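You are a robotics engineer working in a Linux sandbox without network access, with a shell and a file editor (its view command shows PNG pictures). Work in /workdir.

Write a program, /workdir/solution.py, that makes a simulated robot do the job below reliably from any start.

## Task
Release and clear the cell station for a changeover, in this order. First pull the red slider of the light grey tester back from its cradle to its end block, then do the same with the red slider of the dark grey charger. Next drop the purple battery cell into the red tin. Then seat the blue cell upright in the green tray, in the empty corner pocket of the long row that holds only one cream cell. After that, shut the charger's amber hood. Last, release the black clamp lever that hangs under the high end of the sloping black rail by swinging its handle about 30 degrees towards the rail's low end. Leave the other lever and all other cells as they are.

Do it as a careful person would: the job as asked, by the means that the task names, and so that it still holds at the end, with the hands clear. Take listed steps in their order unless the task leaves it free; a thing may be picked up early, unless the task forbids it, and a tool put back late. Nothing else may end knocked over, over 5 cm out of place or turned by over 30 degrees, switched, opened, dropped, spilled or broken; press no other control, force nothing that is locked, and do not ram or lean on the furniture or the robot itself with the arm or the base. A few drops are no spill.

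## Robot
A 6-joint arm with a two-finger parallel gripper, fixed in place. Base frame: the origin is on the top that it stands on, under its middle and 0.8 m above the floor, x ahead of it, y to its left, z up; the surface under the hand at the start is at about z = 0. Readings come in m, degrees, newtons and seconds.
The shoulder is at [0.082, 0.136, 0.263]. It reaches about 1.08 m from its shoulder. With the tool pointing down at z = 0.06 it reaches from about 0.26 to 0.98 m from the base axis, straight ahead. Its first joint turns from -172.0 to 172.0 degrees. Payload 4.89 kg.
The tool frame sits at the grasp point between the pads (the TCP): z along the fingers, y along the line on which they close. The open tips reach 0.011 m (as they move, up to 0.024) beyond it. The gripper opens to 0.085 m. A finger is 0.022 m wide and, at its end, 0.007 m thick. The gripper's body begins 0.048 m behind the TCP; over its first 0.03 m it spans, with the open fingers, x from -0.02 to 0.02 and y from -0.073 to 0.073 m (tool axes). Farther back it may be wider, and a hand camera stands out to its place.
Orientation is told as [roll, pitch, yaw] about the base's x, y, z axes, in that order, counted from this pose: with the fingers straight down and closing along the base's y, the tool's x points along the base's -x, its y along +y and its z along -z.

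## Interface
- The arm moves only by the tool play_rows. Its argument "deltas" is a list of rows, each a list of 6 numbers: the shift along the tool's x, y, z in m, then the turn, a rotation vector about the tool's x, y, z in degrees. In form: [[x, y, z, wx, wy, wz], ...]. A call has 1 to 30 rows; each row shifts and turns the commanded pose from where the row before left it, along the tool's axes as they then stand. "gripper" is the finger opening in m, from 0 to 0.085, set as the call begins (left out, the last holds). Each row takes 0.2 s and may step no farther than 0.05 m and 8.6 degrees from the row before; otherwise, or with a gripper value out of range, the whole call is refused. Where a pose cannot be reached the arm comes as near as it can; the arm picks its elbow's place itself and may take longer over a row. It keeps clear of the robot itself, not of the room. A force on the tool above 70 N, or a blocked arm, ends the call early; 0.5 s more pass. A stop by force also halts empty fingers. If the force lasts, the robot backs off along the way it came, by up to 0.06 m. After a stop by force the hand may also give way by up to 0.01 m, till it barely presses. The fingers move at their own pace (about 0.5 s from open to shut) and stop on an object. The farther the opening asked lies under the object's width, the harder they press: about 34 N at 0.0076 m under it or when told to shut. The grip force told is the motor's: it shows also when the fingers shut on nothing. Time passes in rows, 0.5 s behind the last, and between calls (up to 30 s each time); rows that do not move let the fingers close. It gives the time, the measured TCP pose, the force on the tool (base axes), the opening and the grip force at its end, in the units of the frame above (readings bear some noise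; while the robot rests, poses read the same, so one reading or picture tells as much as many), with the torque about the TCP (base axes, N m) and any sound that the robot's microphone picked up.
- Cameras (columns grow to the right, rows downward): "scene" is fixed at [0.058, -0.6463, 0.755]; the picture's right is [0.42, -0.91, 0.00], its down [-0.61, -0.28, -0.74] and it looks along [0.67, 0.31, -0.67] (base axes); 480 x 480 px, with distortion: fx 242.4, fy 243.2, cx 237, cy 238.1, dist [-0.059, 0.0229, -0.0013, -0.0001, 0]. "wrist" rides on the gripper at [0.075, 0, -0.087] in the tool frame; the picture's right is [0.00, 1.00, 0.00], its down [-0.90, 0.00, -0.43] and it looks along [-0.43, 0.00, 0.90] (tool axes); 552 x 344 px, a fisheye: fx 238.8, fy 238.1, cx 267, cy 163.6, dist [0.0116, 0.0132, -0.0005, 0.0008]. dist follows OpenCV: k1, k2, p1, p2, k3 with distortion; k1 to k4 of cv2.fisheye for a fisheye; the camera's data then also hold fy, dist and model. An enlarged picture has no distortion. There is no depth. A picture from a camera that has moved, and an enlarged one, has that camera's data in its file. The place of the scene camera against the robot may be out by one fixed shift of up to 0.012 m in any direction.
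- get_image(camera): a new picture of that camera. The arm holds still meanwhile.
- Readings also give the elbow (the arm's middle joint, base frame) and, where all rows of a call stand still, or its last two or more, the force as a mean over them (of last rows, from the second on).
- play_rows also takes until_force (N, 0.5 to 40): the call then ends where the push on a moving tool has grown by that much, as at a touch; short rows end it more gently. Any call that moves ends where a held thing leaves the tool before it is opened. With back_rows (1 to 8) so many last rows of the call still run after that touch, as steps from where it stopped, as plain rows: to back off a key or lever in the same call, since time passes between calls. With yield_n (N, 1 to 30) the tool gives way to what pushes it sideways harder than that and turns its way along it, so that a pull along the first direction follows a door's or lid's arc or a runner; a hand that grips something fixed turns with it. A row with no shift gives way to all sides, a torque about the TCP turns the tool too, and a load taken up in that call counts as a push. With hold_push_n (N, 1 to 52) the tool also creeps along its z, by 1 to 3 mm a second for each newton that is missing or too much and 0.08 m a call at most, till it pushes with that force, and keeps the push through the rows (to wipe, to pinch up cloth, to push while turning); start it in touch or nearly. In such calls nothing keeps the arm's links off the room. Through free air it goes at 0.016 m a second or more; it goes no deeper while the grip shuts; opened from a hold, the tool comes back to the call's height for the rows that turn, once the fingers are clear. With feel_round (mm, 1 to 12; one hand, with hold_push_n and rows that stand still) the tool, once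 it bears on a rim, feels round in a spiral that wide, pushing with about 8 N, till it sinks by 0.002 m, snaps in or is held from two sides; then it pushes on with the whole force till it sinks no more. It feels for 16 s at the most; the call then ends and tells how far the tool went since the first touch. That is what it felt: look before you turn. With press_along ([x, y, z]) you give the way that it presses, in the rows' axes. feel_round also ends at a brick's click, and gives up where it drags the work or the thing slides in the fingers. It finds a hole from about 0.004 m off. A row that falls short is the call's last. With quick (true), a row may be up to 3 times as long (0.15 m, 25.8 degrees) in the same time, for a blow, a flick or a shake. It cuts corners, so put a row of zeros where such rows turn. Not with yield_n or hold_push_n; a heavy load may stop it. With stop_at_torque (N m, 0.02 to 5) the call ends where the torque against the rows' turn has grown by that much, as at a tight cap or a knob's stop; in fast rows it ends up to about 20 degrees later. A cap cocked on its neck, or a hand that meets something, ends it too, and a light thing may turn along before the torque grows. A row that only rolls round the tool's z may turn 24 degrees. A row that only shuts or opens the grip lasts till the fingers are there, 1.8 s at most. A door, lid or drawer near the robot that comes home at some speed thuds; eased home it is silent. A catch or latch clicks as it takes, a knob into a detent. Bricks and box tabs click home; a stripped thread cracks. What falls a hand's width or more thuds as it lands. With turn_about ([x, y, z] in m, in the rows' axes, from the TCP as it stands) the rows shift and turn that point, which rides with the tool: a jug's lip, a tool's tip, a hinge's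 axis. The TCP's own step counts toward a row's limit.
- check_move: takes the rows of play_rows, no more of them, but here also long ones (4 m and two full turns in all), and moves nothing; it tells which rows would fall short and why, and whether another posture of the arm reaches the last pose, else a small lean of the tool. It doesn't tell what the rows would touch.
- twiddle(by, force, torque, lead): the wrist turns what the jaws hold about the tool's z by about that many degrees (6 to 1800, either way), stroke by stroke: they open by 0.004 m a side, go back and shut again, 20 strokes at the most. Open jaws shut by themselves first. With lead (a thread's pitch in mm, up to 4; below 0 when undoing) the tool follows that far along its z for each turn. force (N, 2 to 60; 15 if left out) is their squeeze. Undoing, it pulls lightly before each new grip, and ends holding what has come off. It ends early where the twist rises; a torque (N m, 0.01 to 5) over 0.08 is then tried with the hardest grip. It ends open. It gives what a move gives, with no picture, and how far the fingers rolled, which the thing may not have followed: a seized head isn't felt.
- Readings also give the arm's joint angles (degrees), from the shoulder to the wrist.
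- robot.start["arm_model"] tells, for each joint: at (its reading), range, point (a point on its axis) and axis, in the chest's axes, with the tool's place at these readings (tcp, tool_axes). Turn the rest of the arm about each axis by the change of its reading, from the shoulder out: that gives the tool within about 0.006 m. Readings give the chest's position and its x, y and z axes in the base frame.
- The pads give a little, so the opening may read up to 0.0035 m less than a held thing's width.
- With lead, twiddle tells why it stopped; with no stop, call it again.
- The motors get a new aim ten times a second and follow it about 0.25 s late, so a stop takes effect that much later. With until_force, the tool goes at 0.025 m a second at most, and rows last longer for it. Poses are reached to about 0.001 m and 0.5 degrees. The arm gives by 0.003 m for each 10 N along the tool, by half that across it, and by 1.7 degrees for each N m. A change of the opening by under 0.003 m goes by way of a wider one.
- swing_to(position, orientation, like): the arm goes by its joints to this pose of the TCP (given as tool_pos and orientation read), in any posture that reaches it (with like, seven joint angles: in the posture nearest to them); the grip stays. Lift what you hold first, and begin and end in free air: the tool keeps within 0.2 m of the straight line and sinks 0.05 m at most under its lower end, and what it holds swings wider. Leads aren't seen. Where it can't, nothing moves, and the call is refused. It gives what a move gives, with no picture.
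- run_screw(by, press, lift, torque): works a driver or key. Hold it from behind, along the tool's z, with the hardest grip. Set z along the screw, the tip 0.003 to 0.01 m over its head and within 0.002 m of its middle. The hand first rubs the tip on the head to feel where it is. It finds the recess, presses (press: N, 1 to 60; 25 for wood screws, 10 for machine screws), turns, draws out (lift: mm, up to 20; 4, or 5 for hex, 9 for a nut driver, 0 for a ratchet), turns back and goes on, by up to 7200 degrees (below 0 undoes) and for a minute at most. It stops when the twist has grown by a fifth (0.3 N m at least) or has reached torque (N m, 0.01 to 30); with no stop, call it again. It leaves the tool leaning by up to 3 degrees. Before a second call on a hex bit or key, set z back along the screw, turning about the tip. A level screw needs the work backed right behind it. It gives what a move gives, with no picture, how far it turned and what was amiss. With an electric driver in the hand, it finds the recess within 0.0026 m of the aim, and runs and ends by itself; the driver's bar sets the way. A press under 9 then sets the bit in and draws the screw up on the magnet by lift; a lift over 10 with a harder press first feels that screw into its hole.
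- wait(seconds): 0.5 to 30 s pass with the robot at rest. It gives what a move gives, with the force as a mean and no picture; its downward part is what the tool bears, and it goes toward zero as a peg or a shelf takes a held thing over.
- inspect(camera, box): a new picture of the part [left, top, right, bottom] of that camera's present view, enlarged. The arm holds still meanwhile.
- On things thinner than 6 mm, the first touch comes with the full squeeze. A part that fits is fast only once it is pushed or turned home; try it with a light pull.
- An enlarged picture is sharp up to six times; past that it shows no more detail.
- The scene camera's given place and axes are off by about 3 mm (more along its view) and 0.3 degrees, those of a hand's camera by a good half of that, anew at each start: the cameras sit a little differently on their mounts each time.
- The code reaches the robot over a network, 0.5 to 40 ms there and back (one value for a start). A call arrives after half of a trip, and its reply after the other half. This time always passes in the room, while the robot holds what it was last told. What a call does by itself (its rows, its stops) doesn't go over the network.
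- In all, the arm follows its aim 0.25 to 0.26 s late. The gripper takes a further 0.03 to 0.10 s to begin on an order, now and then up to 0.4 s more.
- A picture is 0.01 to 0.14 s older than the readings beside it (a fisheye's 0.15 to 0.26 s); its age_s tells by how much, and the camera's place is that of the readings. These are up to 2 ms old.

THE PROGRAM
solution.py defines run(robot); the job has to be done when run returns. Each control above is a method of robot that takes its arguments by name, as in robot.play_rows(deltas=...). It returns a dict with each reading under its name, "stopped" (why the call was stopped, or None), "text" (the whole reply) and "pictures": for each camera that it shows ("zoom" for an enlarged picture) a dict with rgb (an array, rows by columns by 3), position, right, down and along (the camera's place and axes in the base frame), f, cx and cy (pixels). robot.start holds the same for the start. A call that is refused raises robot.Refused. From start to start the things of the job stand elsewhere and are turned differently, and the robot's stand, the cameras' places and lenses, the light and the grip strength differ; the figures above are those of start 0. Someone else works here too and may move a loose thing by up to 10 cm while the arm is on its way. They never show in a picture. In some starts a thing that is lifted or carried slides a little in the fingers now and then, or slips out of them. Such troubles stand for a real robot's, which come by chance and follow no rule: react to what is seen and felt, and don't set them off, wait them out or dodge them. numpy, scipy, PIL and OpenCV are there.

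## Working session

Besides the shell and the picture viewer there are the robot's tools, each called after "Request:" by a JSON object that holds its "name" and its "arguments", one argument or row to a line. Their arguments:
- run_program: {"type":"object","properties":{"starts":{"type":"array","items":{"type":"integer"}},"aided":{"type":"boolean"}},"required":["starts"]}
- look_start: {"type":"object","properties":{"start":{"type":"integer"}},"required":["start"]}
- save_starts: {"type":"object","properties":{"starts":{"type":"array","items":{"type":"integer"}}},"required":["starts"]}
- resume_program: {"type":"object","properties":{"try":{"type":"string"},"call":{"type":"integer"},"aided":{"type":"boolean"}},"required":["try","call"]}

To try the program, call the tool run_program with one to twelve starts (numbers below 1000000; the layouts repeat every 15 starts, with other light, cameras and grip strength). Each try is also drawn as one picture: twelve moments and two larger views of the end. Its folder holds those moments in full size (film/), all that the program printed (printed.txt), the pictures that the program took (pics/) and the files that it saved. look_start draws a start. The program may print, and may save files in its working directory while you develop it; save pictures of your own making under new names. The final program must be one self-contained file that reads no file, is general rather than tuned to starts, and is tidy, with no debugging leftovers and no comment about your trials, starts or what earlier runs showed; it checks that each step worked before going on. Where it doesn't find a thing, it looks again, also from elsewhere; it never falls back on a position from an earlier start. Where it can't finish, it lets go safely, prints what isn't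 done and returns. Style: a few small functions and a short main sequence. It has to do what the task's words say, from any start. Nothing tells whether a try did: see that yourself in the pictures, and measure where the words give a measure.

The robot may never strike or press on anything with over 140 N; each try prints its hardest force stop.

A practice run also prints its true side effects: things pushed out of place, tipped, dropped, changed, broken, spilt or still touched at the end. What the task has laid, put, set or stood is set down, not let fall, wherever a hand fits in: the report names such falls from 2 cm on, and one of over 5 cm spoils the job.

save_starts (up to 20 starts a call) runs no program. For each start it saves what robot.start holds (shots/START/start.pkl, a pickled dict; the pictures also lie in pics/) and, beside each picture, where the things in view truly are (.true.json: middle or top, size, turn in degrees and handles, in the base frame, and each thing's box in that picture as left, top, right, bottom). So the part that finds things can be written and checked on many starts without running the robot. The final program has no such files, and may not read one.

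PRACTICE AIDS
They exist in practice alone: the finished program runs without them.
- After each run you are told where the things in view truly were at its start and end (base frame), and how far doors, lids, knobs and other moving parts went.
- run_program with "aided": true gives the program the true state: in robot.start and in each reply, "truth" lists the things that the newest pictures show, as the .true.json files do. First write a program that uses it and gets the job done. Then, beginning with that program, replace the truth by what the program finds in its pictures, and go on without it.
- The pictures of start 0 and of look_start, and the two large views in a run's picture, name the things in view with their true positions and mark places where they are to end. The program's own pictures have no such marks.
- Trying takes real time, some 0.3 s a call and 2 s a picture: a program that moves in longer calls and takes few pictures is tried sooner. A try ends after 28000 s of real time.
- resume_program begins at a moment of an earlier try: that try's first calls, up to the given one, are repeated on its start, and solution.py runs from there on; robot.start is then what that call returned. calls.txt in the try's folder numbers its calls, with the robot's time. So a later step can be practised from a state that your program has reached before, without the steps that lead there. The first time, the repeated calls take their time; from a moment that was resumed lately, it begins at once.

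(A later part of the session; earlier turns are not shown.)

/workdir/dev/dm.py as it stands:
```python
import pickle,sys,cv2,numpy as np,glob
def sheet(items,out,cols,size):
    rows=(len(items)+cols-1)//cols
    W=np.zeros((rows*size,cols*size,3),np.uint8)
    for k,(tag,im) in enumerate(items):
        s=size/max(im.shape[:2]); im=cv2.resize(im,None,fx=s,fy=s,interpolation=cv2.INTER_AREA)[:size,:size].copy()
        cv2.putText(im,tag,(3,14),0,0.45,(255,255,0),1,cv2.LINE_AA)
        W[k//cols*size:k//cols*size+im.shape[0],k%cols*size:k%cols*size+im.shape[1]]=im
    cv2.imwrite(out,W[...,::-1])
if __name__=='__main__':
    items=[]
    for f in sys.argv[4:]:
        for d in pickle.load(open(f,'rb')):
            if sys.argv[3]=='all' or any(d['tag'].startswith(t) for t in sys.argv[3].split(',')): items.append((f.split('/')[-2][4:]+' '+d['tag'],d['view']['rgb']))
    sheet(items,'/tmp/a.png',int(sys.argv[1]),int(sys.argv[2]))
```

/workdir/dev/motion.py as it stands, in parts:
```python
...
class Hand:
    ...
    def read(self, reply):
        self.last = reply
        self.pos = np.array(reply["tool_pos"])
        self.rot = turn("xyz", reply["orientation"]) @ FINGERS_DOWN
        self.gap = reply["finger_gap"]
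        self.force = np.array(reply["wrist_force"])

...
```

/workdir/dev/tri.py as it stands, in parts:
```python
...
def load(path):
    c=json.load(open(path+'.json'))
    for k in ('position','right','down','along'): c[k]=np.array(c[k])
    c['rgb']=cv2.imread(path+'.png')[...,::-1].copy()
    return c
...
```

View /tmp/a.png

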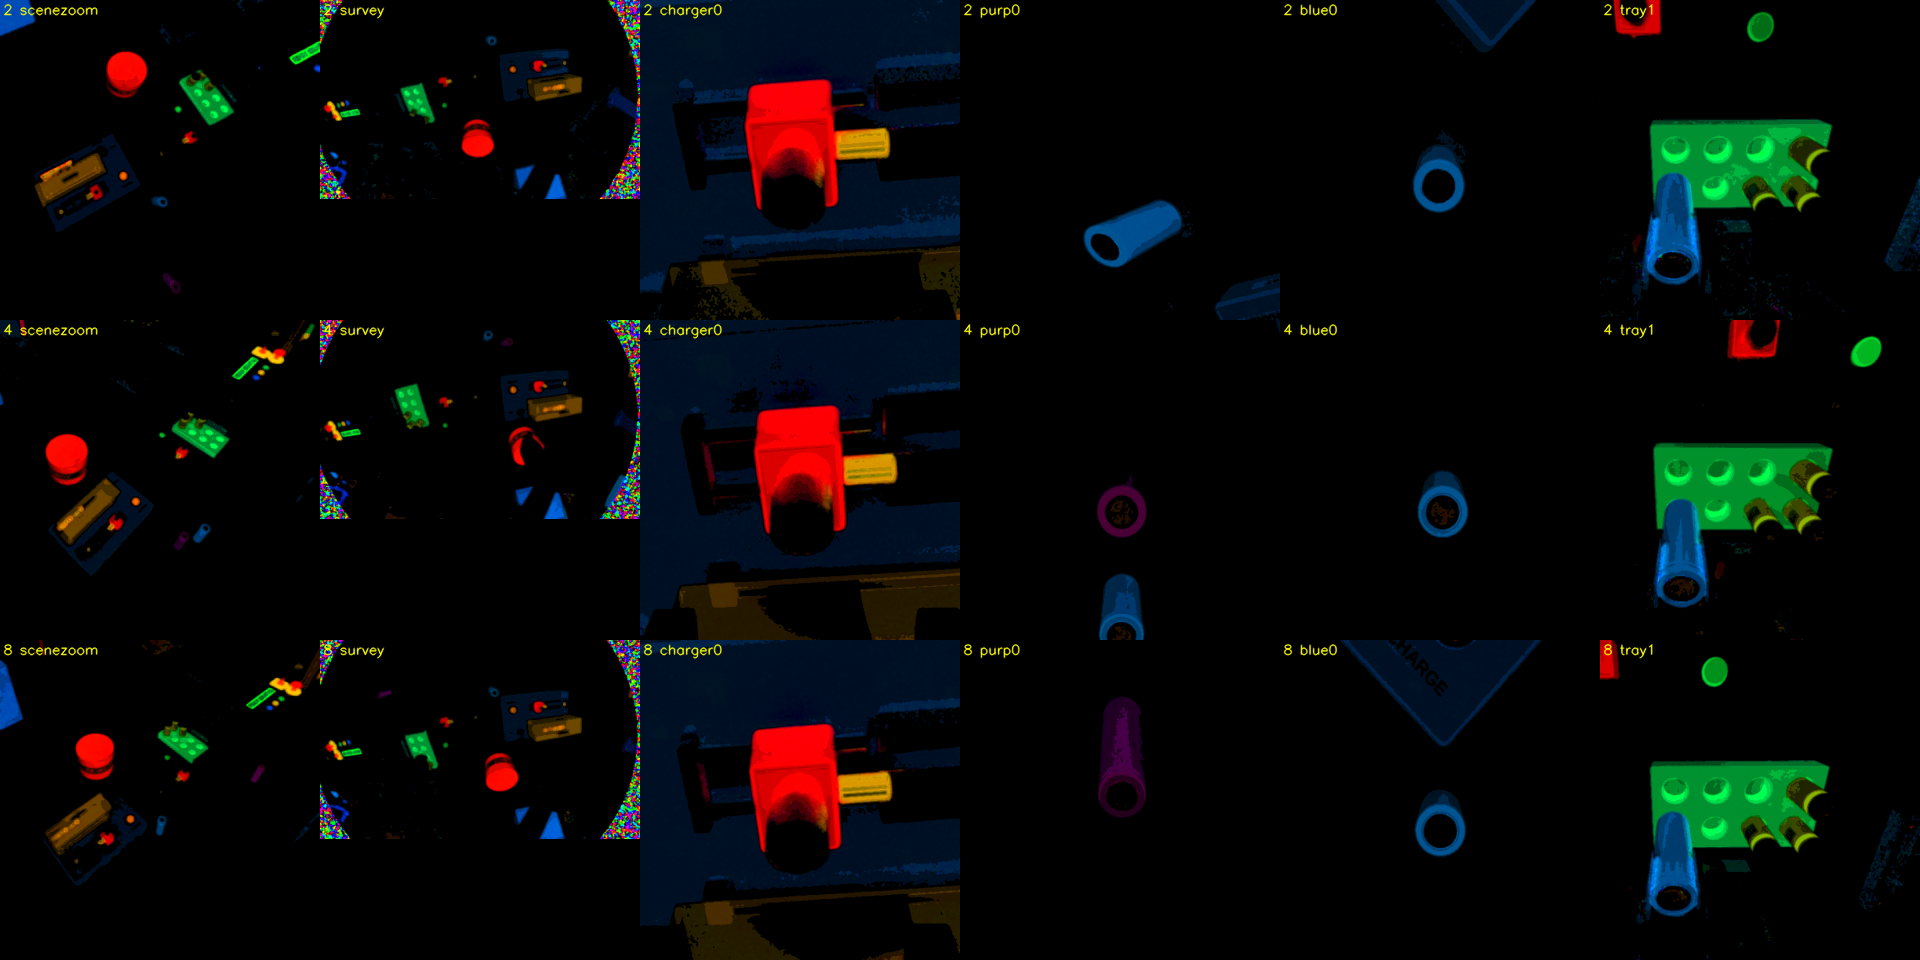

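```bash
cd /workdir/dev; cat > p1.py <<'E'
"""Releases and clears the cell station: two sliders, two cells, the hood and the clamp lever.

Lengths are in m, angles in degrees. Once the station is found, all places are told in its frame: the origin
lies on the bench under the tester's slider, x is the way the sliders are pulled, y points to the back.
"""
from itertools import permutations, product

import cv2
import numpy as np
from scipy.ndimage import map_coordinates
from scipy.optimize import least_squares
from scipy.spatial.transform import Rotation

X, Y, UP = np.eye(3)
FINGERS_DOWN = np.diag([-1.0, 1.0, -1.0])
TIP = 0.022  # from the TCP to the ends of the shut fingers

# Hue, its tolerance and the least saturation.
COLOURS = {"red": (3, 15, 0.45), "orange": (26, 10, 0.4), "green": (135, 25, 0.25),
           "blue": (206, 15, 0.21), "purple": (312, 32, 0.09)}

# The build of the equipment.
SLIDERS = {"tester": np.array([0, 0, 0.056]), "charger": np.array([-0.291, -0.004, 0.056])}
BUTTONS = {"orange": np.array([-0.209, -0.002, 0.047]), "green": np.array([0.021, 0.081, 0.047])}
HOOD_HINGE, LEVER_HUB = np.array([-0.330, 0.040, 0.045]), np.array([0.306, 0.274, 0.23])
CELL_RADIUS, CELL_LENGTH, TIN_RADIUS, TIN_HEIGHT = 0.0105, 0.07, 0.057, 0.095
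TRAY_SIZE, POCKET_PITCH, POCKET_RADIUS, POCKET_FLOOR = (0.082, 0.158, 0.026), 0.038, 0.012, 0.003


# ---- Geometry

def unit(v):
    return np.asarray(v, float) / np.linalg.norm(v)


def apart(a, b):
    """The level distance between two places."""
    return np.hypot(a[0] - b[0], a[1] - b[1])


def wrap(angle):
    return (angle + 180) % 360 - 180


def bearing(v):
    return np.degrees(np.arctan2(v[1], v[0]))


def turn(axes, angles):
    return Rotation.from_euler(axes, angles, degrees=True).as_matrix()


def facing(heading, lean=0.0, roll=0.0):
    """The tool's axes: fingers down, then leaned towards the heading and rolled about it."""
    return turn("yxz", [-lean, roll, heading]) @ FINGERS_DOWN


def ring(radius, z=0.0):
    angles = np.linspace(0, 2 * np.pi, 32, endpoint=False)
    return np.c_[radius * np.cos(angles), radius * np.sin(angles), np.full(32, z)]


def block(size):
    return np.array(list(product((-0.5, 0.5), repeat=3))) * size


def placed(points, pose):
    """A shape's points at a pose: x, y, z, the bearing and the tilt from upright."""
    return points @ turn("yz", [pose[4], pose[3]]).T + pose[:3]


CELL = np.r_[ring(CELL_RADIUS, -CELL_LENGTH / 2), ring(CELL_RADIUS, CELL_LENGTH / 2)]
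TIN = np.r_[ring(TIN_RADIUS, TIN_HEIGHT / 2), ring(0.9 * TIN_RADIUS, -TIN_HEIGHT / 2)]


E
cat > p2.py <<'E'
# ---- Seeing

def project(view, points):
    x, y, z = np.moveaxis((points - view["position"]) @ view["axes"], -1, 0)
    off = np.hypot(x, y) + 1e-9
    scale = np.arctan2(off, z) / off if view.get("model") == "fisheye" else 1 / np.maximum(z, 1e-3)
    return np.stack([view["cx"] + view["f"] * scale * x, view["cy"] + view["f"] * scale * y], -1)


def at_height(view, pixel, z):
    ray = view["axes"] @ [pixel[0] - view["cx"], pixel[1] - view["cy"], view["f"]]
    return view["position"] + ray * (z - view["position"][2]) / min(ray[2], -1e-3)


def sample(image, view, points):
    u, v = np.moveaxis(project(view, points), -1, 0)
    return map_coordinates(image, [v, u], output=float, order=1, mode="nearest")


def white_balance(rgb):
    """The gains that make a picture's light greys neutral."""
    pixels = rgb.reshape(-1, 3).astype(float)
    top = pixels.max(1)
    grey = np.median(pixels[(top >= np.percentile(top, 40)) & (pixels.min(1) >= 0.75 * top)], axis=0)
    return grey.mean() / grey


def mask(view, colour):
    hue, tolerance, least = COLOURS[colour]
    h, s, v = cv2.split(cv2.cvtColor(view["rgb"], cv2.COLOR_RGB2HSV))
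    return ((abs(wrap(h - hue)) < tolerance) & (s > least) & (s * v > 0.2 * least * np.percentile(v, 90))).astype(np.uint8)


def patches(view, colour, z, smallest, largest):
    """The outline and the place (at height z) of each patch of a colour whose width lies within the bounds."""
    solid = cv2.morphologyEx(mask(view, colour), cv2.MORPH_OPEN, np.ones((3, 3)))
    solid = cv2.morphologyEx(solid, cv2.MORPH_CLOSE, np.ones((5, 5)))
    for contour in cv2.findContours(solid, cv2.RETR_EXTERNAL, cv2.CHAIN_APPROX_NONE)[0]:
        outline = cv2.convexHull(contour)[:, 0].astype(float)
        middle, radius = cv2.minEnclosingCircle(contour)
        place = at_height(view, middle, z)
        distance = np.linalg.norm(place - view["position"])
        if distance < 2 and smallest < 2 * radius * distance / view["f"] < largest:
            yield outline, place


def fit(view, outline, shape, guess, spread):
    """Lays a shape's silhouette over an outline. Gives the misfit, in mm, and the shape's pose."""
    ways = ring(1)[:, :2].T
    seen = (outline @ ways).max(0)
    guess, spread = np.array(guess, float), np.array(spread, float)
    mm = 1000 * np.linalg.norm(guess[:3] - view["position"]) / view["f"]

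    def errors(change):
        drawn = (project(view, placed(shape, guess + change * spread)) @ ways).max(0)
        return np.r_[2 * mm * (drawn - seen), change]

    best = least_squares(errors, np.zeros(5), loss="soft_l1", x_scale="jac", diff_step=1e-4, max_nfev=40)
    return abs(best.fun).sum() / 64, guess + best.x * spread


def best_fit(fits, limit):
    misfit, pose = min(fits, key=lambda f: f[0], default=(limit, None))
    return pose if misfit < limit else None


def see_slider(view, near):
    return best_fit((fit(view, outline, block((0.0195, 0.0255, 0.019)), [*place, 0, 0], [0.1, 0.1, 1e-4, 1, 0.01])
                     for outline, place in patches(view, "red", near[2], 0.02, 0.05) if apart(place, near) < 0.035), 1.5)


def see_cell(view, colour):
    fits = []
    for outline, place in patches(view, colour, CELL_LENGTH / 2, 0.015, 0.09):
        fits.append(fit(view, outline, CELL, [*place, 0, 0], [0.1, 0.1, 2e-4, 0.01, 0.01]))
        low = at_height(view, project(view, place), CELL_RADIUS)
        for way in (0, 60, 120):
            misfit, pose = fit(view, outline, CELL, [*low, way, 90], [0.1, 0.1, 0.002, 100, 2])
            fits.append((misfit + 0.3, pose))
    return best_fit(fits, 2.5)


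def see_tin(view):
    return best_fit((fit(view, outline, TIN, [*place[:2], TIN_HEIGHT / 2, 0, 0], [0.1, 0.1, 2e-4, 0.01, 0.01])
                     for outline, place in patches(view, "red", 0.8 * TIN_HEIGHT, 0.09, 0.18)), 12)


def see_tray(view):
    return best_fit((fit(view, outline, block(TRAY_SIZE), [*place, way, 0], [0.1, 0.1, 2e-4, 100, 0.01])
                     for outline, place in patches(view, "green", TRAY_SIZE[2] / 2, 0.12, 0.21) for way in (0, 60, 120)), 6)


def rod_contrast(view, start, end, radius):
    """How much darker the picture is along a rod than on both sides of it."""
    side = radius * unit(np.cross(end - start, start - view["position"]))
    lines = np.linspace(start, end, 15) + np.multiply.outer([-1.5, 1.5, -0.6, 0, 0.6], side)[:, None]
    light = np.log(sample(view["rgb"][..., 1], view, lines) + 0.04)
    return light[:2].mean(1).min() - light[2:].mean()


def hood_handle(angle):
    return HOOD_HINGE + turn("x", -angle) @ [0, -0.0916, 0.0273]


def lever_tip(angle):
    return LEVER_HUB + turn("y", -angle) @ [0.003, -0.008, -0.0725]


def see_hood(view):
    """The angle by which the hood stands open, or None."""
    contrast, angle = max((rod_contrast(view, hood_handle(a) - 0.018 * X, hood_handle(a) + 0.018 * X, 0.0052), a)
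                          for a in range(-10, 100))
    return contrast, angle


def see_lever(view):
    """The angle by which the lever has been swung and its shift along the rail, or None."""
    contrast, angle, shift = max((rod_contrast(view, 0.75 * LEVER_HUB + 0.25 * lever_tip(a) + dx * X, lever_tip(a) + dx * X, 0.005), a, dx)
                                 for a in range(-10, 46, 2) for dx in np.arange(-0.012, 0.0121, 0.001))
    return contrast, angle, shift


E
cat > tv.py <<'E'
import pickle,time
exec(open('p1.py').read()+open('p2.py').read())
np.set_printoptions(suppress=True,precision=1,linewidth=200)
def conv(d,gain):
    v=d['view']; R=turn('z',d['yaw'])
    return dict(position=R.T@(v['position']-d['o']),axes=R.T@np.c_[v['right'],v['down'],v['along']],f=v['f'],cx=v['cx'],cy=v['cy'],rgb=cv2.GaussianBlur(np.float32(v['rgb']*gain/255),(0,0),1.2))
if __name__=='__main__':
  for n in (0,2,4,8):
    st=pickle.load(open(f'../shots/{n}/start.pkl','rb')); G={k:white_balance(p['rgb']) for k,p in st['pictures'].items()}
    print('start',n)
    for d in pickle.load(open(f'../runs/006_start{n}/data.pkl','rb')):
        tag=d['tag']
        if tag=='survey': continue
        v=conv(d,G['scene' if 'scene' in tag else 'wrist']); R=turn('z',d['yaw'])
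        C=lambda k:R.T@(np.array(d['T'][k].get('centre',d['T'][k].get('top')))-d['o'])
        def show(what,p,c): print(' ',tag,what,None if p is None else (1000*(p[:3]-c),p[3:]),round(LAST[0],2))
        LAST=[0]; bf=best_fit
        def best_fit(f,l):
            f=list(f); LAST[0]=min([x[0] for x in f],default=-1); return bf(f,l)
        t=time.time()
        if tag[:-1] in SLIDERS: show('',see_slider(v,SLIDERS[tag[:-1]]),SLIDERS[tag[:-1]]+0.013*X*int(tag[-1]))
        for c in ('purple','blue'):
            if tag in (c[:4]+'0',c[:4]+'1','scenezoom'): show(c,see_cell(v,c),C(c+' returned cell'))
        if tag in('tin0','tin1','scenezoom'): show('tin',see_tin(v),C('red reject tin'))
        if tag in('tray0','tray1','scenezoom'): show('tray',see_tray(v),C('green finished tray pocket one')+[0.019,0.057,0.01])
        if tag.startswith('hood'): print(' ',tag,np.round(see_hood(v),2).tolist())
        if tag.startswith('lever'): print(' ',tag,np.round(see_lever(v),3).tolist())
        best_fit=bf
E
python3 tv.py 2>&1 | sed 's/array//g'
```

```text
start 0
  scenezoom purple (([ 32.9,   8.5, -24.6]), ([11. , 86.3])) 0.83
  scenezoom blue (([ 17.7,  10.2, -25.1]), ([ 25.3, 114.4])) 1.43
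  scenezoom tin None 13.15
  scenezoom tray (([ 24.1,  15. , -16.3]), ([-0.,  0.])) 5.18
  tester0  (([ 1.7, -5.5, -0. ]), ([0.2, 0. ])) 0.27
  tester1  (([ 1.8, -5.2, -0. ]), ([0.2, 0. ])) 0.21
  charger0  (([ 1.6, -5.8, -0. ]), ([-0.2,  0. ])) 0.31
  charger1  (([ 1.7, -5.5,  0. ]), ([0.1, 0. ])) 0.18
  purp0 purple (([-1.6, -1.7, -1.5]), ([-0., -0.])) 0.54
  purp1 purple (([-0.4, -2.8, -3.3]), ([ 0., -0.])) 0.46
  tin0 tin (([-3. , -1.6, -0.5]), ([ 0., -0.])) 0.77
  tin1 tin (([-2.9, -1.2, -0.4]), ([ 0., -0.])) 0.42
  tray0 tray None -1
  blue0 blue (([-3. , -1.1, -0.1]), ([ 0., -0.])) 1.17
  blue1 blue (([-2.9,  0.1, -0.7]), ([ 0., -0.])) 0.6
  tray1 tray (([-0.1, -1.8, -7.7]), ([0.3, 0. ])) 2.39
  hood0 [0.57, 79.0]
  hoodscene0 [0.65, 82.0]
  hood1 [0.46, -1.0]
  hood2 [0.64, -3.0]
  lever0 [0.562, 4.0, -0.002]
  lever1 [0.825, 10.0, -0.009]
  lever2 [0.565, 40.0, -0.012]
  lever3 [0.232, 10.0, 0.012]
start 2
  scenezoom purple (([-0.5,  3.1, -0. ]), ([ 0., -0.])) 0.64
  scenezoom blue (([  8. ,  -0.9, -25.2]), ([144.3,  24.6])) 1.97
  scenezoom tin (([ 1.8,  6.9, -1.6]), ([ 0., -0.])) 6.54
  scenezoom tray None 6.91
  tester0  (([ 1.8, -3.4,  0. ]), ([0.1, 0. ])) 0.25
  tester1  (([ 1.9, -3.2,  0. ]), ([0.2, 0. ])) 0.31
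  charger0  (([ 1.9, -3.6,  0. ]), ([0.1, 0. ])) 0.52
  charger1  (([ 1.7, -3.5,  0. ]), ([0.1, 0. ])) 0.52
  purp0 purple None -1
  purp1 purple None -1
  tin0 tin (([-3.2, -1.4,  3.6]), ([ 0., -0.])) 0.65
  tin1 tin (([ 1.7, -2.5, -5.3]), ([ 0., -0.])) 8.79
  tray0 tray None -1
  blue0 blue (([-1.9, -1.3, -0.1]), ([ 0., -0.])) 1.14
  blue1 blue (([-1.9, -1. , -0.1]), ([-0., -0.])) 0.26
  tray1 tray (([-0.4,  0.8, -7.7]), ([-0.5,  0. ])) 3.08
  hood0 [0.69, 79.0]
  hoodscene0 [0.0, 65.0]
start 4
  scenezoom purple (([ 6.4, -2.9, -0. ]), ([ 0., -0.])) 0.68
  scenezoom blue (([ 20.7,  -3.7, -25. ]), ([ -1.3, 126.3])) 1.78
  scenezoom tin (([16.5, 17.8, -1.1]), ([ 0., -0.])) 8.43
  scenezoom tray (([ 26.9,   4. , -15.4]), ([-1.6,  0. ])) 5.41
  tester0  (([ 0.9, -1.3,  0. ]), ([0.1, 0. ])) 0.2
  tester1  (([ 1.2, -1.3,  0. ]), ([0.1, 0. ])) 0.21
  charger0  (([ 0.8, -1.8,  0. ]), ([-0.1,  0. ])) 0.41
  charger1  (([ 0.5, -1. ,  0. ]), ([0.1, 0. ])) 0.43
  purp0 purple (([ 1.4,  0.1, -0.1]), ([ 0., -0.])) 0.75
  purp1 purple (([ 0.5,  0.6, -0.1]), ([ 0., -0.])) 0.25
  tin0 tin (([-0.1,  0.8,  1.2]), ([ 0., -0.])) 0.75
  tin1 tin (([0.1, 0.8, 1.5]), ([ 0., -0.])) 0.59
  tray0 tray None -1
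  blue0 blue (([ 0.7, -0.4, -0.1]), ([-0., -0.])) 0.73
  blue1 blue (([ 0.6,  0.4, -0.2]), ([-0., -0.])) 0.4
  tray1 tray (([ 2.4,  1.5, -6. ]), ([0.3, 0. ])) 2.14
  hood0 [0.63, 81.0]
  hoodscene0 [0.44, 80.0]
  hood1 [0.6, 23.0]
  hood2 [0.72, 1.0]
  lever0 [0.56, 4.0, -0.003]
  lever1 [0.831, 10.0, -0.012]
  lever2 [0.511, 36.0, -0.005]
  lever3 [0.295, 38.0, -0.006]
start 8
  scenezoom purple (([ 28.3,   6.7, -24.9]), ([10.8, 93.8])) 0.97
  scenezoom blue (([ 11.9,   8.8, -24.8]), ([ 33.9, 132.3])) 1.76
  scenezoom tin (([18.7, 29.4, -1.1]), ([ 0., -0.])) 10.1
  scenezoom tray (([ 22.1,  15.9, -21.1]), ([-0.3,  0. ])) 5.71
  tester0  (([ 1.6, -1.5, -0. ]), ([0.1, 0. ])) 0.21
  tester1  (([ 1.5, -1.1, -0. ]), ([0.1, 0. ])) 0.18
  charger0  (([ 1.1, -1.2,  0. ]), ([-0.1,  0. ])) 0.24
  charger1  (([ 1.2, -1.3,  0. ]), ([0.1, 0. ])) 0.23
  purp0 purple (([ 0.7, -1.7, -0.3]), ([ 0., -0.])) 0.34
  purp1 purple (([ 1.6, -1.9, -1.7]), ([ 0., -0.])) 0.33
  tin0 tin (([-0.8, -0.9, -0.4]), ([-0., -0.])) 0.66
  tin1 tin (([-0.8, -1.2, -0.2]), ([-0., -0.])) 0.39
  tray0 tray None -1
  blue0 blue (([ 4.1, -4.9,  2.7]), ([-35.4, 169.2])) 1.27
  blue1 blue (([-0.5, -0.9, -0.6]), ([ 0., -0.])) 0.73
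  tray1 tray (([  2.4,   1.4, -10.7]), ([-0.5,  0. ])) 3.17
  hood0 [0.68, 80.0]
  hoodscene0 [0.42, 80.0]
  hood1 [0.51, 24.0]
  hood2 [0.69, -1.0]
  lever0 [0.544, 2.0, -0.001]
  lever1 [0.833, 10.0, -0.011]
  lever2 [0.545, 38.0, -0.005]
  lever3 [0.238, 36.0, -0.004]
```

```bash
cd /workdir/dev; cat > tl.py <<'E'
exec(open('tv.py').read().split("if __name__")[0])
from dm import sheet
items=[]
for n in (0,8):
    for d in pickle.load(open(f'../runs/006_start{n}/data.pkl','rb')):
        if d['tag'].startswith('lever'):
            v=conv(d,1); im=np.clip(255*(d['view']['rgb']/255.)**0.6,0,255).astype(np.uint8).copy()
            a=32*(d['tag'][-1] in '23')
            for p in (LEVER_HUB,lever_tip(a)): cv2.circle(im,tuple(project(v,p).astype(int).tolist()),3,(255,0,0),-1)
            items.append((f"{n} {d['tag']}",im))
sheet(items,'/tmp/a.png',4,450)
E
python3 tl.py
```

```text
(no output)
```

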